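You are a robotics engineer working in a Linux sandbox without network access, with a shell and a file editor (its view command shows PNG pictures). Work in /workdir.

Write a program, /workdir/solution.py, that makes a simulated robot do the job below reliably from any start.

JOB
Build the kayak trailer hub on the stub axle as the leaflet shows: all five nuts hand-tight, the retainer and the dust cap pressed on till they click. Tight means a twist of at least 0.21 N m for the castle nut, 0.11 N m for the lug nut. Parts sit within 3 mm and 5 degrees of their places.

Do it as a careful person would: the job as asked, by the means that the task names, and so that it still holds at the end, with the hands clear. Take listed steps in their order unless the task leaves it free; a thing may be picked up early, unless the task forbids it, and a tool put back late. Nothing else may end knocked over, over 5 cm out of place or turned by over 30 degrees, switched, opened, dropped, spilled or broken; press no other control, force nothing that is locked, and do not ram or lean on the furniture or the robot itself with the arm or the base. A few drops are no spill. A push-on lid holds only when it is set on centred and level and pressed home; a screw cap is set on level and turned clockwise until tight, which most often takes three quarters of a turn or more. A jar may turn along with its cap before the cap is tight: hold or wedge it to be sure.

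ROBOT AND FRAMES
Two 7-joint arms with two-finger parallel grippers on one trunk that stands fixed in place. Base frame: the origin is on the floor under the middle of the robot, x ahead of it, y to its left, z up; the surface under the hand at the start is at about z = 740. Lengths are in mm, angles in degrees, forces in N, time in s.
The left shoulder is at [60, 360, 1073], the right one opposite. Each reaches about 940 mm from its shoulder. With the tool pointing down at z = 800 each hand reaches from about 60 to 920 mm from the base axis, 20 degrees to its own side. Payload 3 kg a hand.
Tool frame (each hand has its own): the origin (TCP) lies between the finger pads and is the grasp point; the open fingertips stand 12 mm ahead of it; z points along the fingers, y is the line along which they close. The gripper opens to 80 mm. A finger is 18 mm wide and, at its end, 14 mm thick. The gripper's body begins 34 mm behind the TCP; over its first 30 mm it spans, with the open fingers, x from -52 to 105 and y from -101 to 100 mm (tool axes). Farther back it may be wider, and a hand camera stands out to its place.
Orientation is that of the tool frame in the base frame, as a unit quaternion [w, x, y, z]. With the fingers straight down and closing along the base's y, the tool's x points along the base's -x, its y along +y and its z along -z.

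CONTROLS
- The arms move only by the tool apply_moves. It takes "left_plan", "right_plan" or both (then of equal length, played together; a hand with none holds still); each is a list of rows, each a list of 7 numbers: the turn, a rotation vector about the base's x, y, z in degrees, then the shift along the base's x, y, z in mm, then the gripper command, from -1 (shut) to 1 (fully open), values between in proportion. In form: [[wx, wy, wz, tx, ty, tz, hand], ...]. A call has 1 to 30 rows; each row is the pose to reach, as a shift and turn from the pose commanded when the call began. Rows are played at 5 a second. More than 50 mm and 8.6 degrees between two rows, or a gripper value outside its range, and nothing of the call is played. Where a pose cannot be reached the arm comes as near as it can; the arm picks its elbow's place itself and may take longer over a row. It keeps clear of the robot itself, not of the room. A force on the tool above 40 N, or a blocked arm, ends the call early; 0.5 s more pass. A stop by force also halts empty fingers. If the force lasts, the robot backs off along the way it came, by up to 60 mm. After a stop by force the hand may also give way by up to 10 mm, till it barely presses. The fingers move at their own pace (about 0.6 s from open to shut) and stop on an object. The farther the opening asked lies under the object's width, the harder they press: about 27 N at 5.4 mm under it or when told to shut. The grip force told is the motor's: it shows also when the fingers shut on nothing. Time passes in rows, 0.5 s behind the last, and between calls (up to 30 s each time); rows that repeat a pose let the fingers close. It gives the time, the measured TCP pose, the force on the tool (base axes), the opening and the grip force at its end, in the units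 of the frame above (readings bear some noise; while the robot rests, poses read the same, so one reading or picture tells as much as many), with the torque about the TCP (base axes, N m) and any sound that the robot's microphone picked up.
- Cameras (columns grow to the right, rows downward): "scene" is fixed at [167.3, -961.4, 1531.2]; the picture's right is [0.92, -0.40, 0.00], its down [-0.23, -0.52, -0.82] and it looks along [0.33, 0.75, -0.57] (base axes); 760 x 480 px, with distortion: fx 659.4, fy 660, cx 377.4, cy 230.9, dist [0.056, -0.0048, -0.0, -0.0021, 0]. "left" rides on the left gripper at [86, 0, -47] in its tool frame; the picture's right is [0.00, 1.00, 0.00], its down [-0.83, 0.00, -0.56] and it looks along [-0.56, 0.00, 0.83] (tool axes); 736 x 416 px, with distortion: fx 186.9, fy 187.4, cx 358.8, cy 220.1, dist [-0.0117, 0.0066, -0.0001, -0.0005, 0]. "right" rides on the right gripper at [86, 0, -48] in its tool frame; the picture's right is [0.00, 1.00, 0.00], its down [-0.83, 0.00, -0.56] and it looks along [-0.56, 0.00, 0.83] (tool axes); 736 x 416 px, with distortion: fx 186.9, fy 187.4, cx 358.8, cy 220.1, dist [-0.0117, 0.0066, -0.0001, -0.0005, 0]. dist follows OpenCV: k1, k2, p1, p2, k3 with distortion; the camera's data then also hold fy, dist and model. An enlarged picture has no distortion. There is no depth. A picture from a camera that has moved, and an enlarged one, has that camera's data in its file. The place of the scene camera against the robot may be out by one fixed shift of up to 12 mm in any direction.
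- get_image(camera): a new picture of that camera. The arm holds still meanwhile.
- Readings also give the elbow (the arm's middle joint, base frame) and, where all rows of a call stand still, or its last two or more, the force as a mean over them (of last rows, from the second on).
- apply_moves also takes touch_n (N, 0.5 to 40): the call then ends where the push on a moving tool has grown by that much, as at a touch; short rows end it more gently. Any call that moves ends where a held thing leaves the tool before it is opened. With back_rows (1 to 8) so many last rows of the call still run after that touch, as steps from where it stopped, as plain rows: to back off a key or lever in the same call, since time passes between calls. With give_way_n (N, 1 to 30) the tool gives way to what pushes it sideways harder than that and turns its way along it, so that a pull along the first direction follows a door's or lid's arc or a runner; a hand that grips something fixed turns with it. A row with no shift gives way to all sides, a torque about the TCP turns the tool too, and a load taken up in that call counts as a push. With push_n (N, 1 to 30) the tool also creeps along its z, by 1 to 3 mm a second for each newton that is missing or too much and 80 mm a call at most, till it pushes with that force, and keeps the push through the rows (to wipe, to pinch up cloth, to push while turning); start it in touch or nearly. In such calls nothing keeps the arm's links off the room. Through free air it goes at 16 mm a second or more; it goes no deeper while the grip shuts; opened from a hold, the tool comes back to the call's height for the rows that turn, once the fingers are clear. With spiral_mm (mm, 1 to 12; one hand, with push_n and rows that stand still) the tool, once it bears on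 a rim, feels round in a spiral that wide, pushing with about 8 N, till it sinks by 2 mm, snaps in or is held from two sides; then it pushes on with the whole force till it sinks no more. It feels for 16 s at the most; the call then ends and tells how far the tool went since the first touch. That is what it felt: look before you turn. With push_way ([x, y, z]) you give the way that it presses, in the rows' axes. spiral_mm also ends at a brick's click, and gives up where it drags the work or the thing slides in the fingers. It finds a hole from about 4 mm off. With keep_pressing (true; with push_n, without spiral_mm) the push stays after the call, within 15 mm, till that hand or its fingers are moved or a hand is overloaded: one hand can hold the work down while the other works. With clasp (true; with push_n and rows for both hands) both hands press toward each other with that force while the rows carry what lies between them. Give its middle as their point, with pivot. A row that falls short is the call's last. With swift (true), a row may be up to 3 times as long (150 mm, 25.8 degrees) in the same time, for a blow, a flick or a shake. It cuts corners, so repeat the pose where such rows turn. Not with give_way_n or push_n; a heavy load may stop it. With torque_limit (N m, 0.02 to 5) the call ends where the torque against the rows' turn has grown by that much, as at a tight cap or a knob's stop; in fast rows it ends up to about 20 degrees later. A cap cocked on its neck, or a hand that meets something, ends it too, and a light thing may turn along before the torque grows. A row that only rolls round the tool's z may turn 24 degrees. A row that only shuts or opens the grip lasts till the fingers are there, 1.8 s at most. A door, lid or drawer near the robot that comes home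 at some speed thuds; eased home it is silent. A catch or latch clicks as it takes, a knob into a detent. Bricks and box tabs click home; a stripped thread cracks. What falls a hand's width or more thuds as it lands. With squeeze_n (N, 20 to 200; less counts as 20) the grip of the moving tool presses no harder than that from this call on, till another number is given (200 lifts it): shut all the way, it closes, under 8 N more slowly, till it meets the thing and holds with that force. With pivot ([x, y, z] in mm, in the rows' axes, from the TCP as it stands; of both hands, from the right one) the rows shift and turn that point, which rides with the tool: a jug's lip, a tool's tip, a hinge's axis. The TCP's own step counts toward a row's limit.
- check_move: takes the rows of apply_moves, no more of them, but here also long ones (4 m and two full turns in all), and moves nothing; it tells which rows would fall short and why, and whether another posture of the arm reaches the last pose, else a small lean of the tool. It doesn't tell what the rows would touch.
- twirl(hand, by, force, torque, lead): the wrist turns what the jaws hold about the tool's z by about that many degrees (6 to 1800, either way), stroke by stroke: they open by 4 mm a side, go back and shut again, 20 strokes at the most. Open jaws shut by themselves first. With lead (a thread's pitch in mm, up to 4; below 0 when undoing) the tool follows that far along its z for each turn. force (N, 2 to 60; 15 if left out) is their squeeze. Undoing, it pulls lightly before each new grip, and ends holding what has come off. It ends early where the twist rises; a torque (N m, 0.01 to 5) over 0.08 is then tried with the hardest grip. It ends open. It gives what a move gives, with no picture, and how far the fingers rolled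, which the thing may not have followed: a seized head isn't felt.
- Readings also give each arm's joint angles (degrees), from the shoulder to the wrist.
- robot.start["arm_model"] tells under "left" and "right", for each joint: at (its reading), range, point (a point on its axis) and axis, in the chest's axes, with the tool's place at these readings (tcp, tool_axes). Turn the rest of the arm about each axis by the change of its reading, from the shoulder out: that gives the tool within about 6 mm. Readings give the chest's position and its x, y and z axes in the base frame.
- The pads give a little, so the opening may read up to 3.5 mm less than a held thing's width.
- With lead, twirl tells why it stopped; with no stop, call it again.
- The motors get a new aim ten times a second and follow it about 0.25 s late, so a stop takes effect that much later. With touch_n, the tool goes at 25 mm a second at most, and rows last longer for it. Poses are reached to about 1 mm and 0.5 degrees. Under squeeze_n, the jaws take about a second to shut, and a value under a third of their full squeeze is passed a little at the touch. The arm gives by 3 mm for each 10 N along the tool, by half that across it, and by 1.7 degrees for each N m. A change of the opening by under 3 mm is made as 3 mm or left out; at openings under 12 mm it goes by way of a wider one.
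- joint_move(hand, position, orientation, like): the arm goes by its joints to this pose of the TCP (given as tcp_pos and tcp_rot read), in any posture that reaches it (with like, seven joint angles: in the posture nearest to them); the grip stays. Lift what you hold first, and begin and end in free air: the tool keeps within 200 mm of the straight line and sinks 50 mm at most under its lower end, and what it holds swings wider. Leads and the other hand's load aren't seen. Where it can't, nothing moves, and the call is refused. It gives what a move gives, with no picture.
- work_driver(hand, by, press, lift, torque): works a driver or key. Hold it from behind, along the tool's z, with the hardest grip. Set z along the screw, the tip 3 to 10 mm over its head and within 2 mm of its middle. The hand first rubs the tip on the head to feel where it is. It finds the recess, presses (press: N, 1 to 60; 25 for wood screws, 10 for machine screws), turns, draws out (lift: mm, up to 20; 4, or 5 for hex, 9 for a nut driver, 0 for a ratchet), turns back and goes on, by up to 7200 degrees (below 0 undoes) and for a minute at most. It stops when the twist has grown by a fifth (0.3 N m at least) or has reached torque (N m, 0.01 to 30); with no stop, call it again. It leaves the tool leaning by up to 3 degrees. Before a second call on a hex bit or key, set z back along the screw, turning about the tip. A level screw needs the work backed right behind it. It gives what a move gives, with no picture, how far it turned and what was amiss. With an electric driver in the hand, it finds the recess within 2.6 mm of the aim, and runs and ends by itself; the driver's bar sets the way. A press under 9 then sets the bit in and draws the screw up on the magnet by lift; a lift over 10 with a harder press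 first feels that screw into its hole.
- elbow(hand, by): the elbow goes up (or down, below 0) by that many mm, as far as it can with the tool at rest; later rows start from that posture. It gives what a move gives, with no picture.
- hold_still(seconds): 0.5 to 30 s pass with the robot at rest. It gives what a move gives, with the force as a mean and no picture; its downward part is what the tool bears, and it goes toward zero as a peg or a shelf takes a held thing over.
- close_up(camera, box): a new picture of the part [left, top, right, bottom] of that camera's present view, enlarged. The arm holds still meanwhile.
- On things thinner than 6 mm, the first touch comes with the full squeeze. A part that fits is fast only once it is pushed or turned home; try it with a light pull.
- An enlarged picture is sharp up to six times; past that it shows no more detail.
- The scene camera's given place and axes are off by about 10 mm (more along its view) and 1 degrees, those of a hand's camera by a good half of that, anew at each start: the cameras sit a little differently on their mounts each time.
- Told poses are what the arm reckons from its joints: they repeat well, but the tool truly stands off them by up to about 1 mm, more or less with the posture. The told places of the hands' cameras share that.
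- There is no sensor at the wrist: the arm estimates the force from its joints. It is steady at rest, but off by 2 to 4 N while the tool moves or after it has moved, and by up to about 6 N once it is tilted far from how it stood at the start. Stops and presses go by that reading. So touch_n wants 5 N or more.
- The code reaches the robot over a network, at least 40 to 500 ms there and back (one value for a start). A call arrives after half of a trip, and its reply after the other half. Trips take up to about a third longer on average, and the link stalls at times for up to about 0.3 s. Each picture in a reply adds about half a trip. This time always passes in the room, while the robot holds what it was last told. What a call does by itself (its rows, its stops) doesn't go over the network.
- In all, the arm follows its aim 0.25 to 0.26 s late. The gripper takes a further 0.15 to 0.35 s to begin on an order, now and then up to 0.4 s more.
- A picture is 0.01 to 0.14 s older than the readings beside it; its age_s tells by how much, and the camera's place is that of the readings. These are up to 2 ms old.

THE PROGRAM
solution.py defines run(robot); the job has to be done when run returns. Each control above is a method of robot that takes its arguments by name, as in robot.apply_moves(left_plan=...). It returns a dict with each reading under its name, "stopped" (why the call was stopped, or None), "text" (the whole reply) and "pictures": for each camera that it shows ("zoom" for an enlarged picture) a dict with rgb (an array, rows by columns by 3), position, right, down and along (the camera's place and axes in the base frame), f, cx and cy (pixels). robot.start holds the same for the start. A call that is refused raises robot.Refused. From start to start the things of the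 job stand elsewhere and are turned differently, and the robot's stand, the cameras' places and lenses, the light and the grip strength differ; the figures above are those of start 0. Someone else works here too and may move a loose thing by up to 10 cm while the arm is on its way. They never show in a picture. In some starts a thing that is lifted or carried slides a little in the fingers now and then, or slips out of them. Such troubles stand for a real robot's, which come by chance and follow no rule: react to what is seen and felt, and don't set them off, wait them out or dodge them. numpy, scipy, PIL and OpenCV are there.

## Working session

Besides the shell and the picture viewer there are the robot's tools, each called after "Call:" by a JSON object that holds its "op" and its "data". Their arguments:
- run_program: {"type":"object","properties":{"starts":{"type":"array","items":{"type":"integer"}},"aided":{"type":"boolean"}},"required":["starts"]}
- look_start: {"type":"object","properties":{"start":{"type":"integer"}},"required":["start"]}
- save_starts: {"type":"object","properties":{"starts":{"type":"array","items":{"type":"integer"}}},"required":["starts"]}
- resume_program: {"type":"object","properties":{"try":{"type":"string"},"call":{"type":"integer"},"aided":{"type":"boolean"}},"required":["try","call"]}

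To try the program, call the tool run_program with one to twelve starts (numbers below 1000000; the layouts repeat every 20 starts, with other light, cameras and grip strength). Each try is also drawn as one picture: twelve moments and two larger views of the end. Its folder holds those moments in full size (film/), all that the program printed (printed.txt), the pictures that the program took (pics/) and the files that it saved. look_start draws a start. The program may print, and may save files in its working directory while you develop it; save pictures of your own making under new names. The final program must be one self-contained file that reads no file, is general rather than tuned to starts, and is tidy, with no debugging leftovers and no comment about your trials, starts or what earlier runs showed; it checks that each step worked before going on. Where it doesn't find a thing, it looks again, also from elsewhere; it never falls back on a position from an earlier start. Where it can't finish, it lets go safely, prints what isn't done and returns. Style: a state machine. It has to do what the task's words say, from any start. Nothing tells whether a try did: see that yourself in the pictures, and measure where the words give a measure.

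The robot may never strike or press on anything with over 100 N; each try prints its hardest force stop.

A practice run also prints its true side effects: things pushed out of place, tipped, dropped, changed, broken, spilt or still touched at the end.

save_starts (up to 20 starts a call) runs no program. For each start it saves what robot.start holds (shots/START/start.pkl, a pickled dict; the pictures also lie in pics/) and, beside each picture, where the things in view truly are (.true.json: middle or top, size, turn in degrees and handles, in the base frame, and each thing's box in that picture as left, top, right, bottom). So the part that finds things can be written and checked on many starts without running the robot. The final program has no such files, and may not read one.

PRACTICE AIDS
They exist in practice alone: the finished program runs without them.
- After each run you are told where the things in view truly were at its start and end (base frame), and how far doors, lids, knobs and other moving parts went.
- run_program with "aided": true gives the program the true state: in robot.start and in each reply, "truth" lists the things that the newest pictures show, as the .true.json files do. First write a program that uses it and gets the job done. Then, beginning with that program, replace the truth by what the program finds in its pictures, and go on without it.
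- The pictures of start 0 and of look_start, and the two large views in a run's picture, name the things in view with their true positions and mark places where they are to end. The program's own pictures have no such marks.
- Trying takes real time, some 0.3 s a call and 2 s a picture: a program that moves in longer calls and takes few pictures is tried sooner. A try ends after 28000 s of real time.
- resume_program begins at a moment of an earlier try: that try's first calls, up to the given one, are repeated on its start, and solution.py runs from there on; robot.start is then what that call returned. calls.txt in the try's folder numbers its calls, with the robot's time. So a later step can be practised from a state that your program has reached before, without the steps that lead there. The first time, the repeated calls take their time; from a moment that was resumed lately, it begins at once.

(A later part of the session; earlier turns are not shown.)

```bash
cd /workdir && cat src/a_head.py src/b_shapes.py src/c_vision.py
```

```text
"""Builds the kayak trailer hub on its stub axle, in the order of the leaflet.

Lengths are in mm, angles in degrees, forces in N and twists in N m. A tool pose is
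[x, y, z, yaw, lean, roll]: all angles zero is fingers down with the camera towards the robot,
and a positive lean raises the camera.
"""
from dataclasses import dataclass, field
from enum import Enum, auto

import cv2
import numpy as np
from scipy import ndimage
from scipy.spatial.transform import Rotation

TABLE = 740.0
UP = np.array([0.0, 0.0, 1.0])
FINGERS_DOWN = np.diag([-1.0, 1.0, -1.0])
FULL_GAP = 80.0
FINGERTIP = 12.0


class Setback(Exception):
    """A step did not work out; the state machine decides how to go on."""


# ---------------------------------------------------------------- geometry

def turn(axes, angles):
    return Rotation.from_euler(axes, angles, degrees=True).as_matrix()


def heading(angle):
    return np.array([np.cos(np.radians(angle)), np.sin(np.radians(angle)), 0.0])


def bearing_of(vector):
    return float(np.degrees(np.arctan2(vector[1], vector[0])))


def wrap(angle, period=360.0):
    return (angle + period / 2) % period - period / 2


def unit(vectors):
    return vectors / np.maximum(np.linalg.norm(vectors, axis=-1, keepdims=True), 1e-9)


def apart(a, b):
    """Distance between two places as seen from above."""
    return float(np.hypot(a[0] - b[0], a[1] - b[1]))


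@dataclass
class Frame:
    """A rigid placement: where an origin is and how its axes stand."""
    pos: np.ndarray
    rot: np.ndarray = field(default_factory=lambda: np.eye(3))

    def __matmul__(self, other):
        return Frame(self.pos + self.rot @ other.pos, self.rot @ other.rot)

    def inverse(self):
        return Frame(-self.rot.T @ self.pos, self.rot.T)

    def outward(self, points):
        return points @ self.rot.T + self.pos

    def inward(self, points):
        return (points - self.pos) @ self.rot

    @property
    def axis(self):
        return self.rot[:, 2]

    @property
    def tilt(self):
        return float(np.degrees(np.arccos(np.clip(self.rot[2, 2], -1, 1))))

    @property
    def yaw(self):
        return bearing_of(self.rot[:, 0])


def upright(place, height, yaw=0.0):
    return Frame(np.array([place[0], place[1], height], float), turn("z", yaw))


def crossing(eyes, points):
    """Where the lines of sight from several eyes through several points meet."""
    across = [np.eye(3) - np.outer(ray, ray) for ray in unit(np.subtract(points, eyes))]
    return np.linalg.solve(sum(across), sum(a @ point for a, point in zip(across, points)))


def pose_at(point, yaw=0.0, lean=0.0, roll=0.0):
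    return np.array([*point, yaw, lean, roll], float)


def frame_of(pose):
    return Frame(np.array(pose[:3], float), turn("ZYX", pose[3:]) @ FINGERS_DOWN)


def pose_of(frame, yaw_near):
    yaw, lean, roll = Rotation.from_matrix(frame.rot @ FINGERS_DOWN).as_euler("ZYX", degrees=True)
    return pose_at(frame.pos, yaw_near + wrap(yaw - yaw_near), lean, roll)


def raised(pose, by):
    return pose + [0, 0, by, 0, 0, 0]


def at_height(pose, height):
    return raised(pose, height - pose[2])


def shifted(pose, by):
    return pose + [*by, 0, 0, 0]


def turned(pose, by):
    return pose + [0, 0, 0, by, 0, 0]


# ---------------------------------------------------------------- shapes of the parts

def ring(z, r, angles):
    return np.stack([r * np.cos(angles), r * np.sin(angles), np.full(len(angles), z)], -1)


class Solid:
    """A turned or faceted body. Profiles are (height, radius) pairs from bottom to top; a
    faceted body's radius is taken over its corners, one of which lies at the angle `phase`."""

    def __init__(self, outer, inner=(), sides=0, phase=0.0, at=(0.0, 0.0), soft=()):
        self.outer = np.array(outer, float)
        self.inner = np.array(inner, float).reshape(-1, 2)
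        self.sides, self.phase = sides, np.radians(phase)
        self.at = np.array([*at, 0.0])
        self.soft = soft

    def contains(self, points, inset=0.3):
        x, y, z = np.moveaxis(points - self.at, -1, 0)
        radius = reach = np.hypot(x, y)
        if self.sides:
            half = np.pi / self.sides
            reach = radius * np.cos((np.arctan2(y, x) - self.phase) % (2 * half) - half) / np.cos(half)
        inside = (z > self.outer[0, 0] + inset) & (z < self.outer[-1, 0] - inset)
        inside &= reach < np.interp(z, *self.outer.T) - inset
        if len(self.inner):
            inside &= (radius > np.interp(z, *self.inner.T) + inset) | (z > self.inner[-1, 0] + inset)
        return inside

    def skin(self):
        angles = self.phase + np.linspace(0, 2 * np.pi, self.sides or 24, endpoint=False)
        return np.concatenate([ring(z, r, angles) for z, r in self.outer]) + self.at

    def edges(self, eye, spacing):
        """Points on the creases and outlines as seen from `eye`, with the edges' directions."""
        def line(a, b):
            count = int(round(np.linalg.norm(b - a) / spacing))
            share = (np.arange(count)[:, None] + 0.5) / max(count, 1)
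            return a + share * (b - a), np.tile(unit(b - a), (count, 1))

        def circle(z, r):
            angles = np.linspace(0, 2 * np.pi, max(8, int(2 * np.pi * r / spacing)), endpoint=False)
            return ring(z, r, angles), ring(0, 1, angles + np.pi / 2)

        pieces = [circle(z, r) for z, r in self.inner]
        creases = [(z, r) for z, r in self.outer if z not in self.soft]
        corners = self.phase + np.linspace(0, 2 * np.pi, self.sides + 1)
        for z, r in creases:
            rim = ring(z, r, corners)
            pieces += [line(a, b) for a, b in zip(rim, rim[1:])] if self.sides else [circle(z, r)]
        ex, ey, ez = eye - self.at
        for (z0, r0), (z1, r1) in zip(self.outer, self.outer[1:]):
            angles = corners[:-1]
            if not self.sides:
                graze = (r0 + (r1 - r0) / max(z1 - z0, 1e-3) * (ez - z0)) / max(np.hypot(ex, ey), 1e-3)
                if abs(graze) >= 1:
                    continue
                angles = np.arctan2(ey, ex) + np.array([-1, 1]) * np.arccos(graze)
            pieces += [line(a, b) for a, b in zip(ring(z0, r0, angles), ring(z1, r1, angles))]
        points, directions = map(np.concatenate, zip(*pieces))
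        return points + self.at, directions


class Dome(Solid):
    """Half an ellipsoid on a base at the height `foot`."""

    def __init__(self, foot, radius, rise):
        super().__init__([(foot + rise * np.sin(a), radius * np.cos(a)) for a in np.linspace(0, 1.5, 8)])
        self.centre, self.scale = foot * UP, np.array([radius, radius, rise])

    def edges(self, eye, spacing):
        sight = (eye - self.centre) / self.scale
        first = unit(np.cross(sight, [0.01, 0.02, 1.0]))
        second = unit(np.cross(sight, first))
        angles = np.linspace(0, 2 * np.pi, int(2 * np.pi * self.scale[0] / spacing), endpoint=False)[:, None]
        outline = np.cos(angles) * first + np.sin(angles) * second + sight / (sight @ sight)
        along = np.cos(angles) * second - np.sin(angles) * first
        upper = outline[:, 2] > 0
        return self.centre + outline[upper] * self.scale, unit(along[upper] * self.scale)


class Shape:
    """A part made of solids. Its origin is the middle of its underside when it is mounted."""

    def __init__(self, solids, period=0.0):
        self.solids, self.period = solids, period
        self.height = max(s.outer[-1, 0] for s in solids)
        self.radius = max(s.outer[:, 1].max() + np.hypot(*s.at[:2]) for s in solids)
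        self.skin = np.concatenate([s.skin() for s in solids])

    def contains(self, points):
        return np.any([solid.contains(points) for solid in self.solids], axis=0)

    def lowest(self, frame):
        return frame.outward(self.skin)[:, 2].min()

    def middle(self, frame):
        return frame.outward(self.height / 2 * UP)

    def resting(self, place, tilt=0.0, yaw=0.0, floor=TABLE):
        """The frame of the shape when it rests on a floor with its middle over a place."""
        rot = turn("ZY", [yaw, tilt])
        frame = Frame(np.array([place[0], place[1], 0.0]) - rot[:, 2] * self.height / 2, rot)
        return Frame(frame.pos + (floor - self.lowest(frame)) * UP, rot)

    def edges(self, frame, eye, spacing, screens=()):
        """The edges that show from `eye`; `screens` are (body, frame) pairs that may hide some."""
        local = frame.inward(eye)
        points, directions = map(np.concatenate, zip(*[s.edges(local, spacing) for s in self.solids]))
        steps = np.cumsum(np.linspace(0.8, 4.0, 30))[None, :, None]
        sight = points[:, None] + unit(local - points)[:, None] * steps
        hidden = self.contains(sight).any(1)
        for body, place in screens:
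            hidden |= body.contains((place.inverse() @ frame).outward(sight)).any(1)
        return points[~hidden], directions[~hidden]


class Kind(Shape):
    """A part of the kit. `seat` is the height of its underside over the table when it is home,
    and `play` how much higher it may stand when it has only been set on. `width` is what the
    fingers close on, and `tips` how far over its underside the fingertips go."""

    def __init__(self, name, solids, seat=0.0, play=0.0, width=0.0, tips=0.0, period=0.0):
        super().__init__(solids, period)
        self.name, self.seat, self.play, self.width, self.tips = name, seat, play, width, tips


class Fingers:
    """The two fingers as a screen in front of a held part, in the tool frame."""

    def __init__(self, gap):
        self.gap = gap

    def contains(self, points):
        x, y, z = np.moveaxis(points, -1, 0)
        out = np.abs(y) - self.gap / 2
        inner, outer = np.interp(z, [-22, -7], [9, -1.5]), np.interp(z, [-22, -5], [27, 16])
        return (np.abs(x) < 10.5) & (z < FINGERTIP + 1) & (out > inner) & (out < outer)


def spots(radius, count, first):
    return [tuple(radius * heading(first + 360.0 * k / count)[:2]) for k in range(count)]


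AXLE_TOP = 138.0
FLANGE = 71.0
BOSS_TOP = 87.0
STUD_TOP = 93.0
STUDS = spots(50.8, 4, 45)
STAND_TOP = 17.5
LUG_CORNERS = 22.0

SEAL = Kind("grease seal", [Solid([(0, 24.5), (8, 24.5)], [(0, 16.2), (7.99, 16.2), (8, 20.6)])],
            seat=32, play=8, width=49, tips=1.5)
INNER = Kind("inner bearing", [Solid([(0, 23.1), (2.6, 23.1), (15, 19.6)], [(0, 13.8), (1, 12.9), (14, 12.9), (15, 13.8)])],
             seat=40, play=8, width=46, tips=1.0)
HUB = Kind("hub", [Solid([(0, 29), (63, 29), (63.01, 64.2), (70, 64.2), (FLANGE, 63.1), (71.01, 29), (BOSS_TOP, 28.6)],
                         [(64.4, 16.9), (86, 24.4), (BOSS_TOP, 25.4)], soft=(63,))]
           + [Solid([(FLANGE, 6), (91.7, 6), (STUD_TOP, 4.9)], at=at, soft=(FLANGE, 91.7)) for at in STUDS],
           seat=30.5, play=10, width=59, tips=FLANGE + 1.5, period=90)
OUTER = Kind("outer bearing", [Solid([(0, 19.6), (12.4, 23.1), (15, 23.1)], [(0, 13.8), (1, 12.9), (14, 12.9), (15, 13.8)])],
             seat=95, play=14, width=46, tips=10.5)
WASHER = Kind("washer", [Solid([(0, 20), (4, 20)], [(0, 10.4), (4, 10.4)])], seat=110, play=10, width=40, tips=-1.5)
CASTLE = Kind("castle nut", [Solid([(0, 17.3), (14, 17.3)], [(0, 10.3), (14, 10.3)], sides=6, phase=30)],
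              seat=114, play=12, width=30, tips=6.5, period=60)
RETAINER = Kind("retainer", [Solid([(0, 20.5), (12, 20.5)], [(0, 10.5), (12, 10.5)])], seat=122, play=4, width=41, tips=2.5)
LUG = Kind("lug nut", [Solid([(0, 10.97), (24, 10.97)], [(0, 6.3), (22, 6.3)], sides=6, phase=30), Dome(24, 9.4, 6.3)],
           seat=102.3, play=12, width=19, tips=10, period=60)
CAP = Kind("dust cap", [Solid([(0, 23.8), (6, 24.2), (6.01, 27.15), (7.4, 27.15), (8, 24.6), (26.1, 24.6), (30.5, 22.5),
                               (32.4, 14), (33, 4)], soft=(6, 6.01, 26.1, 32.4, 33))], seat=112, play=3.5, width=49.5, tips=13)
LEAFLET = (SEAL, INNER, HUB, OUTER, WASHER, CASTLE, RETAINER, LUG, LUG, LUG, LUG, CAP)

AXLE = Kind("stub axle", [Solid([(8, 22), (30, 22), (30.01, 16), (38.8, 16), (40, 14.9), (40.01, 12.5), (107, 12.5),
                                 (109, 10.6), (109.01, 10), (135.5, 10), (AXLE_TOP, 8)], soft=(8, 40.01, 109.01)),
                          Solid([(0, 77.8), (7.5, 77.8)], sides=4, phase=45)]
            + [Solid([(8, 9.8), (14, 9.8)], sides=6, at=at) for at in spots(56.6, 4, 45)], period=90)
AXLE_TIP = Shape([Solid([(124, 10), (135.5, 10), (AXLE_TOP, 8)], soft=(124,))])
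STAND = Kind("washer stand", [Solid([(0, 46), (8, 46)]), Solid([(8, 14), (24, 14)])])


# ---------------------------------------------------------------- fitting shapes to pictures

@dataclass
class Match:
    frame: Frame
    score: float


class View:
    """An undistorted picture together with the place of the camera that took it."""

    def __init__(self, picture, camera):
        self.camera = camera
        self.f = picture["f"]
        self.centre = np.array([picture["cx"], picture["cy"]])
        self.rgb = np.asarray(picture["rgb"])
        self.size = np.array(self.rgb.shape[1::-1])
        self.image = cv2.GaussianBlur(np.sqrt((self.rgb + 4.0) / 259).astype(np.float32), (0, 0), 0.8)
        self.fields = {}

    def project(self, points):
        local = self.camera.inward(points)
        return self.f * local[..., :2] / np.maximum(local[..., 2:], 1.0) + self.centre

    def pixel_size(self, point):
        return max(self.camera.inward(point)[2], 20.0) / self.f

    def shows(self, pixels, margin=3):
        return np.all((pixels > margin) & (pixels < self.size - 1 - margin), axis=-1)

    def normals(self, points, directions):
        along = unit(self.project(points + 0.05 * directions) - self.project(points))
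        return along[..., ::-1] * [1, -1]

    @staticmethod
    def sample(image, pixels):
        return cv2.remap(image, pixels.astype(np.float32), None, cv2.INTER_LINEAR)

    def edge_field(self, blur):
        """Per pixel, the doubled angle of the edge normal as a vector that is 1 long at clear edges."""
        if blur not in self.fields:
            image = cv2.GaussianBlur(self.image, (0, 0), blur) if blur else self.image
            gx, gy = cv2.Sobel(image, -1, 1, 0) / 8, cv2.Sobel(image, -1, 0, 1) / 8
            xx, yy, xy = (gx * gx).sum(2), (gy * gy).sum(2), (gx * gy).sum(2)
            faint = max(3.0 * np.median(xx + yy), (0.02 / (1 + blur)) ** 2) * 2
            self.fields[blur] = np.dstack([xx - yy, 2 * xy]) / (xx + yy + faint)[..., None]
        return self.fields[blur]

    def agreement(self, points, directions, shifts, blur):
        """How well the picture's edges follow the model's, for each shift of the model."""
        nx, ny = self.normals(points, directions).T
        seen = self.sample(self.edge_field(blur), self.project(points + shifts[:, None]))
        return (seen[..., 0] * (nx * nx - ny * ny) + seen[..., 1] * 2 * nx * ny).mean(1)

    def nearest_edges(self, pixels, normals, reach):
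        """Offset along each normal to the strongest edge near by, and the trust in it."""
        offsets = np.arange(-reach - 1, reach + 1.01, 0.5)
        across = pixels[:, None] + normals[:, None] * offsets[:, None]
        along = normals[:, None, ::-1] * [1, -1]
        profile = sum(self.sample(self.image, across + k * along) for k in (-1.5, 0, 1.5)) / 3
        slope = np.linalg.norm(profile[:, 2:] - profile[:, :-2], axis=2)
        before, here, after = slope[:, :-2], slope[:, 1:-1], slope[:, 2:]
        offsets = offsets[2:-2]
        merit = np.sqrt(here) * (here >= before) * (here >= after) * np.exp(-0.5 * (offsets / reach) ** 2)
        best = np.arange(len(pixels)), merit.argmax(1)
        a, b, c = before[best], here[best], after[best]
        offset = offsets[best[1]] + 0.25 * np.clip((a - c) / np.minimum(a - 2 * b + c, -1e-9), -1, 1)
        return offset, (merit[best] > 0) * self.shows(pixels) * b ** 2 / (b ** 2 + 0.015 ** 2)


def align(views, outlines, start, slack, reaches):
    """Move a frame till its edges lie on those in the pictures. `slack` says how far it may be off:
    in mm along, and in degrees about, the base axes."""
    frame, drift = start, np.zeros(6)
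    stiffness = 1 / (np.maximum(slack, 1e-3) * np.repeat([1, np.pi / 180], 3)) ** 2
    for reach in reaches:
        rows, gaps, trusts = [], [], []
        for view, (local, directions) in zip(views, outlines):
            points = frame.outward(local)
            pixels, normals = view.project(points), view.normals(points, directions @ frame.rot.T)
            offset, trust = view.nearest_edges(pixels, normals, reach)
            push = np.stack([((view.project(points + 0.01 * e) - pixels) * normals).sum(1) / 0.01
                             for e in np.eye(3)], 1)
            rows.append(np.hstack([push, np.cross(points - frame.pos, push)]))
            gaps.append(offset)
            trusts.append(trust)
        rows, gaps, trusts = map(np.concatenate, (rows, gaps, trusts))
        step = np.zeros(6)
        for _ in range(4):
            misfit = (gaps - rows @ step) / (0.3 * reach)
            weighted = rows.T * 0.2 * trusts / (1 + misfit ** 2) ** 2
            step = np.linalg.solve(weighted @ rows + np.diag(stiffness), weighted @ gaps - stiffness * drift)
        drift += step
        frame = Frame(frame.pos + step[:3], Rotation.from_rotvec(step[3:]).as_matrix() @ frame.rot)
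    return Match(frame, float(np.mean(trusts * (np.abs(gaps - rows @ step) < 1.0))) if len(gaps) else 0.0)


def lattice(spans, step):
    axes = [np.arange(-round(span / step), round(span / step) + 1) * step for span in spans]
    return np.stack(np.meshgrid(*axes, indexing="ij"), -1).reshape(-1, 3)


def fit(view, shape, guesses, spans, slack, screens=(), tries=3):
    """The best placement of a shape within `spans` (mm along the base axes) of one of the guesses."""
    pixel = view.pixel_size(guesses[0].pos)
    step = max(1.5 * pixel, min(1.0, max(spans) / 6))
    blur = int(round(0.5 * step / pixel))
    shifts = lattice(spans, step)
    eye = view.camera.pos
    starts = []
    for guess in guesses:
        points, directions = shape.edges(guess, eye, max(2.0, shape.radius / 12), screens)
        if len(points) > 8:
            merit = view.agreement(guess.outward(points), directions @ guess.rot.T, shifts, blur)
            for _ in range(tries):
                best = merit.argmax()
                starts.append((merit[best], Frame(guess.pos + shifts[best], guess.rot)))
                merit[np.linalg.norm(shifts - shifts[best], axis=1) < 1.9 * step] = -1
    spacing = max(1.0, 2 * pixel, shape.radius / 30)
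    wide = max(2.0, 1.2 * step / pixel)
    matches = [Match(guesses[0], 0.0)]
    for _, start in sorted(starts, key=lambda s: -s[0])[:tries]:
        rough = align([view], [shape.edges(start, eye, spacing, screens)], start, slack, (wide, wide, 2.5))
        outline = shape.edges(rough.frame, eye, spacing, screens)
        matches.append(align([view], [outline], rough.frame, slack, (2.5, 2, 2)))
    return max(matches, key=lambda match: match.score)
```

```bash
cd /workdir && cat src/d_arm.py src/e_room.py
```

```text
# ---------------------------------------------------------------- one arm with its camera

class FingerEdges:
    """Straight edges of the fully open fingers in the tool frame: the hand camera's own yardstick."""
    radius = 40.0
    LINES = np.array([
        [(8.44, 14.42, 10.22), (8.59, 14.49, -5.62)], [(8.56, 9.48, 9.56), (8.68, 9.43, -5.40)],
        [(8.44, 14.42, 10.22), (8.44, 0.5, 10.22)], [(8.45, 15.87, -5.60), (10.07, 25.43, -22.43)],
        [(10.07, 25.43, -22.43), (10.18, 25.37, -29.09)], [(8.79, 8.05, -5.93), (-8.78, 7.98, -5.72)],
        [(-8.78, 7.98, -5.72), (-8.58, 0.27, -5.35)], [(-8.78, 7.98, -5.72), (-10.84, 16.39, -20.13)],
        [(10.48, 13.16, -22.59), (-11.53, 12.07, -23.15)], [(-11.53, 12.07, -23.15), (-10.15, 11.38, -29.77)]])

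    def __init__(self, gap):
        lines = self.LINES + [0, gap / 2, 0]
        self.lines = np.concatenate([lines, lines * [1, -1, 1]])

    def edges(self, *_):
        share = np.linspace(0.1, 0.9, 14)[:, None, None]
        starts, runs = self.lines[:, 0], self.lines[:, 1] - self.lines[:, 0]
        return (starts + share * runs).reshape(-1, 3), np.tile(unit(runs), (len(share), 1))


class Arm:
    def __init__(self, robot, side, readings):
        self.robot, self.side, self.readings = robot, side, readings
        self.sign = 1 if side == "left" else -1
        self.shoulder = np.array([60.0, self.sign * 360.0, 1073.0])
        self.sounds = []
        self.settle()
        self.sync()
        self.gap = FULL_GAP
        self.lens = robot.get_image(camera=side)["pictures"][side]
        self.told_mount = Frame(np.array([86.0, 0.0, -47.0]), turn("YZ", [-34.15, 90]))
        self.mount = self.told_mount
        self.axle = None
        self.load = None

    def reading(self, name):
        return np.array(self.readings[f"{self.side}_{name}"], float)

    def take_in(self, reply):
        self.readings.clear()
        self.readings.update(reply)
        if "heard" in reply:
            self.sounds.append(str(reply["heard"]))

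    def azimuth(self, point):
        return bearing_of(np.subtract(point[:2], self.shoulder[:2]))

    def tool(self):
        w, x, y, z = self.reading("tcp_rot")
        return Frame(self.reading("tcp_pos"), Rotation.from_quat([x, y, z, w]).as_matrix())

    def wound(self, pose, period=360.0):
        """The same pose with the yaw that lies nearest to the middle of the last joint's range."""
        return turned(pose, wrap(self.winding(pose), period) - self.winding(pose))

    def winding(self, pose):
        return pose[3] - self.azimuth(pose) + 45.0 * self.sign

    def strain(self, pose):
        """How awkward a pose is for this arm: about 0 to 3, and infinite out of reach."""
        axis = frame_of(pose).axis
        wrist = pose[:3] - 207.0 * axis - self.shoulder
        stretch = np.hypot(wrist @ axis, np.linalg.norm(np.cross(wrist, axis)) - 88.0)
        if not 220 < stretch < 700 or abs(self.winding(pose)) > 150:
            return np.inf
        outward, sideways, _ = axis @ turn("z", self.azimuth(pose))
        return (max(0.0, stretch - 640) / 60 + max(0.0, 400 - stretch) / 80 + max(0.0, -self.sign * pose[1]) / 200
                + abs(pose[3] - self.azimuth(pose)) / 240 + 2 * abs(sideways) + max(0.0, -outward))

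    def can_follow(self, *goals):
        path, here = [], self.pose
        for goal in goals:
            path += list(np.linspace(here, goal, 2 + int(abs(goal[3] - here[3]) / 80))[1:])
            here = goal
        reply = self.robot.check_move(**{f"{self.side}_plan": self.rows(path, [self.gap] * len(path))})
        return f"{self.side} hand would fall short" not in reply

    def rows(self, poses, gaps):
        start = frame_of(self.pose)
        return [[*map(float, Rotation.from_matrix(frame_of(pose).rot @ start.rot.T).as_rotvec(degrees=True)),
                 *map(float, pose[:3] - start.pos), float(2 * gap / FULL_GAP - 1)]
                for pose, gap in zip(poses, gaps)]

    def play(self, poses, gaps=None, **options):
        """One call of apply_moves. Returns why it stopped, or None."""
        gaps = [self.gap] * len(poses) if gaps is None else gaps
        reply = self.robot.apply_moves(**{f"{self.side}_plan": self.rows(poses, gaps)}, **options)
        self.take_in(reply)
        self.pose, self.gap = poses[-1].copy(), gaps[-1]
        if reply["stopped"]:
            self.sync()
        return reply["stopped"]

    def move(self, *goals, speed=220.0, **options):
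        """Go through the poses along straight lines, easing in and out. Returns why it stopped, or None."""
        path, here = [], self.pose
        for goal in goals:
            span = max(np.linalg.norm((goal - here)[:3]) * 5 / speed, np.linalg.norm((goal - here)[3:]) / 7.5)
            count = int(np.ceil(span + 0.01))
            pace = np.array([0.5, *[1.0] * (count - 1), 0.5] if span > 1 else [1.0])
            path += [here + share * (goal - here) for share in np.cumsum(pace) / pace.sum()]
            here = goal
        for first in range(0, len(path), 22):
            stopped = self.play(path[first:first + 22], **options)
            if stopped:
                return stopped
            if np.linalg.norm(self.reading("tcp_pos") - self.pose[:3]) > 15:
                self.sync()
                return "it fell short"
        return None

    def go(self, *goals, **options):
        """A move through free air, which must not meet anything. It ends at rest."""
        stopped = self.move(*goals, **options)
        if stopped:
            raise Setback(f"the {self.side} arm did not get there: {stopped}")
        self.settle()

    def trim(self, goal):
        """Take out what the arm is off from a pose in free air."""
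        for _ in range(3):
            self.sync()
            if np.linalg.norm(self.pose[:3] - goal[:3]) < 0.25 and np.abs(self.pose[3:] - goal[3:]).max() < 0.3:
                break
            self.go(goal, speed=60)

    def feel(self, goal, force):
        """Go slowly to a pose. Returns whether the hand met something on the way."""
        stopped = self.move(goal, speed=25, touch_n=force)
        if stopped and "as was asked" not in stopped:
            raise Setback(f"the {self.side} arm was stopped: {stopped}")
        return bool(stopped)

    def set_gap(self, gap):
        if gap != self.gap:
            self.play([self.pose] * 2, [gap] * 2)
        return float(self.reading("finger_gap"))

    def settle(self):
        self.take_in(self.robot.hold_still(seconds=0.5))

    def sync(self):
        """Take the measured pose as the one that later rows start from."""
        tool = self.tool()
        self.pose = pose_of(tool, self.azimuth(tool.pos) + self.sign * self.reading("joint angles")[6])

    def is_contorted(self):
        joints = self.reading("joint angles")
        return abs(joints[2]) > 45 or abs(joints[4]) > 60

    def untwist(self):
        """Get back into the plain posture with the elbow up; this needs free air all round."""
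        w, x, y, z = np.roll(Rotation.from_matrix(frame_of(self.pose).rot).as_quat(), 1).tolist()
        self.robot.joint_move(hand=self.side, position=self.pose[:3].tolist(), orientation=[w, x, y, z],
                              like=[0, 20, 0, 100, 0, 60, 0])
        self.settle()
        self.sync()

    def look(self, point, half_height):
        """An enlarged picture that spans `half_height` mm up and down from a point."""
        tool = self.tool()
        local = (tool @ self.mount).inward(np.asarray(point, float))
        size = np.array(self.lens["rgb"].shape[1::-1], float)
        scale = self.lens["f"] / max(local[2], 20.0)
        half = size / size[1] * np.clip(scale * half_height, size[1] / 12, size[1] / 2.2)
        middle = np.clip(scale * local[:2] + [self.lens["cx"], self.lens["cy"]], half, size - 1 - half)
        box = [float(v) for v in (*(middle - half), *(middle + half))]
        picture = self.robot.close_up(camera=self.side, box=box)["pictures"]["zoom"]
        axes = Rotation.from_matrix(np.array([picture[k] for k in ("right", "down", "along")]).T).as_matrix()
        tool.rot = axes @ self.told_mount.rot.T
        view = View(picture, tool @ self.mount)
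        view.tool = tool
        return view

    def calibrate(self):
        """Find how the camera really sits on the hand, from pictures of the open fingers."""
        self.mount = self.told_mount
        fingers = FingerEdges(float(self.reading("finger_gap")))
        views = [self.look(self.tool().outward(np.array([0.0, y, -11.0])), half)
                 for y, half in ((0, 47), (-50, 27), (50, 27))]
        for view in views:
            view.camera = self.told_mount
        slack = [6, 6, 6, 1.2, 1.2, 1.2]
        rough = fit(views[0], fingers, [Frame(np.zeros(3))], (15, 15, 15), slack, tries=6)
        fine = align(views[1:], [fingers.edges()] * 2, rough.frame, slack, (4, 3, 2, 2))
        self.mount = fine.frame.inverse() @ self.told_mount
        return fine.score


# ---------------------------------------------------------------- room for the hand

CELL = 2.0
GROUND = np.stack(np.meshgrid(np.arange(200, 960, CELL), np.arange(-720, 720, CELL), [TABLE + 4],
                              indexing="ij"), -1)[:, :, 0]


def disc(radius):
    return cv2.getStructuringElement(cv2.MORPH_ELLIPSE, (2 * round(radius / CELL) + 1,) * 2)


def cells_of(points):
    """Row and column of the map cells under points."""
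    cells = np.round((np.asarray(points)[..., :2] - GROUND[0, 0, :2]) / CELL).astype(int)
    return tuple(np.moveaxis(np.clip(cells, 0, np.array(GROUND.shape[:2]) - 1), -1, 0))


def footprint(points):
    mask = np.zeros(GROUND.shape[:2], np.uint8)
    rows, columns = cells_of(points)
    return cv2.fillConvexPoly(mask, cv2.convexHull(np.stack([columns, rows], -1).astype(np.int32)), 1) > 0


def box_skin(xs, ys, zs, step):
    """Points over the surface of a box."""
    axes = [np.linspace(a, b, int(np.ceil(abs(b - a) / step)) + 1) for a, b in (xs, ys, zs)]
    grid = np.stack(np.meshgrid(*axes, indexing="ij"), -1)
    outside = np.ones(grid.shape[:3], bool)
    outside[1:-1, 1:-1, 1:-1] = False
    return grid[outside]


HAND = np.concatenate([box_skin((-18, 18), (-96, 96), (-34, -55), 9), box_skin((-25, 25), (-103, 103), (-55, -100), 15),
                       box_skin((-53, 95), (-23, 23), (-40, -55), 9), box_skin((-53, 108), (-23, 23), (-55, -100), 15),
                       box_skin((-50, 50), (-50, 50), (-110, -260), 20)])
FINGER = np.concatenate([box_skin((-9, 9), (0, 14.5), (FINGERTIP, -6), 4), box_skin((-10, 10), (4, 20), (-7, -14), 5),
                         box_skin((-10, 10), (9, 26), (-15, -33), 6)])


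def finger_skin(gap):
    return np.concatenate([(FINGER + [0, gap / 2, 0]) * [1, side, 1] for side in (1, -1)])


def tip_drop(lean):
    """How far the lowest corner of a fingertip is under the TCP."""
    return FINGERTIP * np.cos(np.radians(lean)) + 9.0 * abs(np.sin(np.radians(lean)))


class Relief:
    """The heights over the table of everything that the hand has to keep clear of."""
    GRADES = ((2, 6), (6, 12), (12, 20))

    def __init__(self, scenery, things):
        self.heights = scenery.copy()
        for shape, frame in things:
            for solid in shape.solids:
                rings = frame.outward(solid.skin()).reshape(len(solid.outer), -1, 3)
                for band in map(np.concatenate, zip(rings, rings[1:])):
                    covered = footprint(band)
                    self.heights[covered] = np.maximum(self.heights[covered], band[:, 2].max() - TABLE)
        self.widened = {margin: cv2.dilate(self.heights, disc(margin)) for margin in np.unique(self.GRADES)}

    def headroom(self, points, margin):
        """The least height of some points over the things within a margin round them."""
        tops = self.widened[margin][cells_of(points)]
        return np.min(points[:, 2] - TABLE - tops, initial=np.inf, where=tops > 0)

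    def grade(self, pose, gap):
        """How well the hand fits in at a pose, from 0 (not at all) to 3 (easily)."""
        tool = frame_of(pose)
        fingers, hand = tool.outward(finger_skin(gap)), tool.outward(HAND)
        if hand[:, 2].min() < TABLE + 5:
            return 0
        return sum(self.headroom(fingers, near) > 2 + near / 3 and self.headroom(hand, far) > 2 + far / 2
                   for near, far in self.GRADES)
```

```bash
cd /workdir && cat src/f_survey.py src/g_plan.py
```

```text
# ---------------------------------------------------------------- finding things on the table

@dataclass
class Blob:
    place: np.ndarray
    radius: float
    redness: float
    blueness: float


class Plan:
    """A picture from above, redrawn as a map of what is bare table and what is not."""

    def __init__(self, view):
        self.eye = view.camera.pos
        pixels = view.project(GROUND)
        fingertips = view.project(view.tool.outward(np.array([9.0, 0.0, FINGERTIP + 4])))
        self.seen = view.shows(pixels) & (pixels[..., 1] < fingertips[1])
        rgb = cv2.medianBlur(view.sample(cv2.GaussianBlur(view.rgb, (0, 0), 1), pixels), 3)
        red, green, blue = np.moveaxis(np.log(rgb + np.float32(12)), -1, 0)
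        light, warmth, green_cast = (red + green + blue) / 3, red - blue, green - (red + blue) / 2
        wood = self.seen & (warmth > np.percentile(warmth[self.seen], 75) - 0.14)
        warmth_off, green_off = warmth - np.median(warmth[wood]), green_cast - np.median(green_cast[wood])
        odd = np.hypot(warmth_off / np.median(warmth[wood]), green_off / 0.3)
        plain = (self.seen & (odd < 0.45)).astype(np.float32)
        usual = ((cv2.GaussianBlur(light * plain, (0, 0), 10) + 0.01 * np.median(light[wood]))
                 / (cv2.GaussianBlur(plain, (0, 0), 10) + 0.01))
        clutter = (self.seen & ((odd > 0.5) | (np.abs(light - usual) > 0.3))).astype(np.uint8)
        clutter = ndimage.binary_fill_holes(cv2.morphologyEx(clutter, cv2.MORPH_CLOSE, disc(4)))
        self.clutter = cv2.morphologyEx(clutter.astype(np.uint8), cv2.MORPH_OPEN, disc(4))
        self.bare = self.seen & (self.clutter == 0)
        self.redness, self.blueness = warmth_off / 2 - green_off, -warmth_off

    def slide(self, points, height):
        """Move points along the lines of sight till they are at a height."""
        return self.eye + (points - self.eye) * (self.eye[2] - height) / (self.eye[2] - points[..., 2:])

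    def silhouette(self, shape, frame):
        return np.any([footprint(self.slide(frame.outward(solid.skin()), GROUND[0, 0, 2])) for solid in shape.solids], 0)

    def explain(self, shape, frame):
        self.clutter[cv2.dilate(self.silhouette(shape, frame).astype(np.uint8), disc(6)) > 0] = 0

    def blobs(self):
        """Whole, free-standing patches of clutter, the widest first; explained ones drop out."""
        depth = cv2.distanceTransform(self.clutter, cv2.DIST_L2, 5) * CELL
        around = ring(0, 1, np.linspace(0, 2 * np.pi, 36, endpoint=False))
        while depth.max() > 6:
            cell = np.unravel_index(depth.argmax(), depth.shape)
            place, radius = GROUND[cell], float(depth[cell])
            distance = np.linalg.norm(GROUND - place, axis=-1)
            whole = self.seen[cells_of(place + (radius + 10) * around)].all()
            alone = self.clutter[cells_of(place + (1.4 * radius + 14) * around)].mean() < 0.5
            if self.clutter[cell] and whole and alone and radius < 95 and apart(place, self.eye) < 270:
                patch = distance < radius
                yield Blob(place, radius, np.percentile(self.redness[patch], 80), np.percentile(self.blueness[patch], 70))
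            depth[distance < 1.4 * radius + 9] = 0


@dataclass(eq=False)
class Item:
    """A thing that has been found. `stud` is where a lug nut sits on the hub."""
    kind: Kind
    frame: Frame
    score: float = 1.0
    loose: bool = True
    stud: int = None
    clicked: bool = False

    @property
    def middle(self):
        return self.kind.middle(self.frame)

    @property
    def lying(self):
        return 45 < self.frame.tilt < 135


# How things rest on the table: kind, tilt, height of the underside, height of the outline, its radius from, to.
STANCES = ((SEAL, 0, 0, 4, 20, 36), (INNER, 0, 0, 7, 10, 36), (OUTER, 0, 0, 10, 10, 36), (WASHER, 0, STAND_TOP, 12, 9, 42),
           (WASHER, 0, 0, 3, 9, 30), (CASTLE, 0, 0, 8, 10, 26), (RETAINER, 0, 0, 6, 16, 32), (LUG, 90, 0, 9, 0, 24),
           (LUG, 0, 0, 15, 0, 24), (CAP, 0, 0, 17, 18, 40), (HUB, 0, 0, 70, 62, 95), (AXLE, 0, 0, 6, 42, 66))


def identify(view, plan, blob):
    """The thing that explains a blob best, or None."""
    found = []
    for kind, tilt, floor, crest, least, most in STANCES:
        wrong_colour = (kind is RETAINER) != (blob.blueness > 0.6) or (kind is SEAL and blob.redness < 0.15)
        if least < blob.radius <= most and not wrong_colour:
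            place, span = plan.slide(blob.place, TABLE + crest), 18 if most > 40 else 12
            guesses = [kind.resting(place, tilt, yaw, TABLE + floor)
                       for yaw in np.arange(0, 360 if tilt == 90 else kind.period or 1, 15)]
            match = fit(view, kind, guesses, (span, span, 0), [5, 5, 1, 0.1, 0.1, 10], tries=4)
            filled = 1 - plan.bare[plan.silhouette(kind, match.frame)].mean()
            if match.score > (0.4 if least > 40 else 0.55) and filled > 0.7:
                found.append(Item(kind, match.frame, match.score, loose=kind is not AXLE))
    return max(found, key=lambda item: item.score, default=None)


class Table:
    """What is known of the table: the things on it, its free top and the scenery behind."""

    def __init__(self):
        self.items, self.plans = [], []
        self.top = np.zeros(GROUND.shape[:2], bool)
        self.scenery = np.zeros(GROUND.shape[:2], np.float32)

    def find(self, kind, loose=None):
        return sorted((item for item in self.items if item.kind is kind and loose in (None, item.loose)),
                      key=lambda item: -item.score)

    def forget(self, item):
        self.items = [other for other in self.items if other is not item]

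    def study(self, arm):
        """Take in what a hand camera sees from high above."""
        plan = Plan(arm.look((arm.tool() @ arm.mount).outward(np.array([0.0, -76.0, 300.0])), 216))
        self.plans.append(plan)
        for item in self.items:
            if item.loose and plan.bare[plan.silhouette(item.kind, item.frame)].mean() > 0.85:
                self.forget(item)
            elif item.kind is not STAND or self.find(WASHER):
                plan.explain(item.kind, item.frame)
        for blob in plan.blobs():
            item = identify(arm.look(blob.place, max(42, 1.6 * blob.radius)), plan, blob)
            if item and all(apart(item.middle, other.middle) > 18 for other in self.items if other.kind is not STAND):
                self.items.append(item)
                plan.explain(item.kind, item.frame)
                if item.kind is WASHER and item.frame.pos[2] > TABLE + STAND_TOP / 2:
                    self.items = [other for other in self.items if other.kind is not STAND]
                    self.items.append(Item(STAND, upright(item.middle, TABLE), loose=False))
                    plan.explain(STAND, self.items[-1].frame)

    def chart(self):
        """Map the free top, and the leaflet and what else stands behind the work, from the views so far."""
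        for plan in self.plans:
            for item in self.items:
                plan.explain(item.kind, item.frame)
        clutter, bare = sum(plan.clutter for plan in self.plans), sum(plan.bare.astype(int) for plan in self.plans)
        seen = np.any([plan.seen for plan in self.plans], 0)
        other = cv2.morphologyEx((~seen | (clutter > 0) & (clutter >= bare)).astype(np.uint8), cv2.MORPH_OPEN, disc(12))
        axle = self.find(AXLE)[0].frame.pos
        labels, _ = ndimage.label(other == 0)
        self.top = labels == labels[cells_of(axle)]
        x = GROUND[..., 0]
        foot = ndimage.minimum_filter1d(np.where(~self.top & (x > axle[0] + 80), x, x.max()).min(0), 15)
        self.scenery = np.clip(2.0 * (x - foot + 4), 0, 280).astype(np.float32)

    def relief(self, without=(), more=()):
        return Relief(self.scenery, [(item.kind, item.frame) for item in self.items if item not in without] + list(more))


# ---------------------------------------------------------------- planning how a part is handled

OPENING = 12.0
HOVER = 55.0
LEANS = (0, -10, 10, -20, 20, -30, 30, 45)
TIP_UP_LEAN, SET_UP_LEAN = 50.0, -33.0


@dataclass
class Errand:
    """An arm, its grasp on a part and, unless the part goes straight onto the axle, where it is put down."""
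    arm: Arm
    item: Item
    grasp: np.ndarray
    width: float
    cost: float
    put: np.ndarray = None


def hold_at(point, tips, ledge, yaw, lean):
    """The pose with the pads beside a point, the fingertips at a height and their corners over a ledge."""
    pose = pose_at(point, yaw, lean)
    height = max(tips + FINGERTIP * np.cos(np.radians(lean)), ledge + tip_drop(lean))
    return at_height(shifted(pose, -6.0 * frame_of(pose).axis), height)


def onward_holds(item):
    """Holds that bring a part on: upright ones, or for a lying lug nut the one that tips it up."""
    if item.lying:
        point = item.frame.outward(20.4 * UP)
        return [(hold_at(point, TABLE + 9.3, TABLE, bearing_of(item.frame.axis), TIP_UP_LEAN), LUG_CORNERS)]
    return plain_holds(item, (0,), item.kind.tips)


def plain_holds(item, leans, tips):
    kind, floor = item.kind, item.kind.lowest(item.frame)
    if item.lying:
        ways = [(bearing_of(item.frame.axis) + 90 * k, kind.height if k % 2 else LUG_CORNERS) for k in range(4)]
    else:
        ways = [(item.frame.yaw + 90 + yaw, kind.width) for yaw in np.arange(0, 360, kind.period or 15)]
    ledge = floor + HUB.tips if kind is HUB else TABLE + 0.8
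    holds = [(hold_at(item.middle, floor + tips, ledge, yaw, lean), width) for yaw, width in ways for lean in leans]
    return [(pose, width) for pose, width in holds
            if pose[2] - FINGERTIP * np.cos(np.radians(pose[4])) < floor + kind.height - 1.5]


def put_pose(kind, held, spot, yaw, lean):
    """The pose that has a held part just over the table at a spot."""
    part = frame_of(pose_at([0, 0, 0], yaw, lean)) @ held
    height = TABLE + 0.7 + max(-kind.lowest(part), tip_drop(lean))
    return pose_at([*(spot[:2] - kind.middle(part)[:2]), height], yaw, lean)


def laid_down(item, held, pose):
    """The item as it rests once it has been let go of at a pose."""
    part = Item(item.kind, frame_of(pose) @ held)
    tilt, yaw = (90, bearing_of(part.frame.axis)) if part.lying else (0, part.frame.yaw)
    return Item(item.kind, item.kind.resting(part.middle, tilt, yaw))


class Planner:
    def __init__(self, bench):
        self.bench, self.table, self.arms = bench, bench.table, bench.arms

    def relief(self, without, built=False):
        """The things in the way of the hand: now or, if `built`, also the hub with its nuts on the axle."""
        axle = self.table.find(AXLE)[0].frame
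        hub = Frame(axle.pos + HUB.seat * UP, axle.rot)
        more = [(HUB, hub)] + [(LUG, upright(hub.outward(np.array([*at, 0])), TABLE + LUG.seat)) for at in STUDS]
        return self.table.relief(without, more if built else ())

    def rate(self, item, holds, arms, relief, least=1):
        errands = []
        for pose, width in holds:
            grade = relief.grade(pose, width + OPENING)
            for arm in arms if grade >= least else ():
                grasp = arm.wound(pose)
                cost = arm.strain(grasp) + 1.5 * (3 - grade) + (abs(pose[4]) / 15 if pose[4] != TIP_UP_LEAN else 0)
                errands += [Errand(arm, item, grasp, width, cost + (item.lying and width != LUG_CORNERS))]
        return sorted((errand for errand in errands if np.isfinite(errand.cost)), key=lambda errand: errand.cost)

    def onward(self, item, relief, least=1):
        arms = self.arms if item.lying else [arm for arm in self.arms if arm.axle]
        return self.rate(item, onward_holds(item), arms, relief, least)

    def anyhow(self, item, relief, least=1):
        holds = plain_holds(item, LEANS, 2.0 if item.lying or item.kind is OUTER else item.kind.tips)
        return self.rate(item, holds, self.arms, relief, least)

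    def free_spots(self, item, relief):
        """Places with room round them, as (cost, place), the best first."""
        free = cv2.distanceTransform((self.table.top & (relief.heights == 0)).astype(np.uint8), cv2.DIST_L2, 5) * CELL
        from_tall = cv2.distanceTransform((relief.heights < 45).astype(np.uint8), cv2.DIST_L2, 5) * CELL
        aside = np.abs(GROUND[..., 1] - self.table.find(AXLE)[0].frame.pos[1])
        cost = (np.maximum(0, item.kind.radius + 55 - free) / 12 + np.maximum(0, 130 - from_tall) / 30
                + np.maximum(0, aside - 380) / 20 + np.linalg.norm(GROUND - item.middle, axis=-1) / 400)
        cells = np.argwhere((free > item.kind.radius + 22)[::15, ::15]) * 15
        return sorted(((cost[tuple(cell)], GROUND[tuple(cell)]) for cell in cells), key=lambda spot: spot[0])[:120]

    def put_poses(self, arm, item, held, lean, width):
        """Poses at which to put a held part down so that it can be taken on from there, the best first."""
        now, later = self.relief([item]), self.relief([item], built=True)
        options = []
        for cost, spot in self.free_spots(item, later):
            for yaw in arm.azimuth(spot) + np.arange(0, 360, 45 if item.lying else 90):
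                pose = arm.wound(put_pose(item.kind, held, spot, yaw, lean))
                options.append((cost + arm.strain(pose), pose))
        rated = []
        for cost, pose in sorted(options, key=lambda option: option[0]):
            if np.isfinite(cost) and len(rated) < 25 and now.grade(pose, width + OPENING) >= 2:
                rated += [(cost + errand.cost, pose) for errand in self.onward(laid_down(item, held, pose), later, 2)[:1]]
        return [pose for _, pose in sorted(rated, key=lambda option: option[0])]

    def checked(self, errands, puts_down):
        """The first of the errands that its arm can really carry out, or None."""
        for errand in errands[:10]:
            arm, item, grasp = self.bench.use(errand.arm), errand.item, errand.grasp
            way = [raised(grasp, 100), grasp, raised(grasp, HOVER)]
            if not arm.can_follow(*way):
                continue
            if not puts_down:
                return errand
            lean = SET_UP_LEAN if grasp[4] == TIP_UP_LEAN else grasp[4]
            for put in self.put_poses(arm, item, frame_of(grasp).inverse() @ item.frame, lean, errand.width)[:4]:
                if arm.can_follow(*way, raised(put, HOVER), put):
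                    errand.put = put
                    return errand
        return None

    def shift(self, item):
        """An errand that moves a part to a free spot, or None."""
        relief = self.relief([item])
        tip_ups = self.onward(item, relief) if item.lying else []
        return (self.checked([errand for errand in tip_ups if errand.cost < 3.5], True)
                or self.checked(self.anyhow(item, relief), True))

    def advance(self, item):
        """The next errand that gets a part nearer to its seat, or None."""
        if not item.lying:
            errand = self.checked(self.onward(item, self.relief([item])), False)
            if errand:
                return errand
        return self.shift(item)

    def make_way(self, item):
        """An errand that moves away a neighbour which keeps the hand from a part, or None."""
        for other in sorted(self.table.items, key=lambda other: apart(other.middle, item.middle)):
            near = other.loose and other is not item and apart(other.middle, item.middle) < other.kind.radius + 130
            errand = near and self.anyhow(item, self.relief([item, other])) and self.shift(other)
            if errand:
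                return errand
        return None

    def clear_round_axle(self):
        """An errand that moves away a part which the mounted hub would shut in, or None."""
        hubs = self.table.find(HUB)
        for item in self.table.items:
            near = item.loose and item not in hubs and apart(item.middle, self.table.find(AXLE)[0].middle) < 220
            if near and not self.anyhow(item, self.relief([item, *hubs], built=True), 2):
                errand = self.shift(item) or self.make_way(item)
                if errand:
                    return errand
        return None
```

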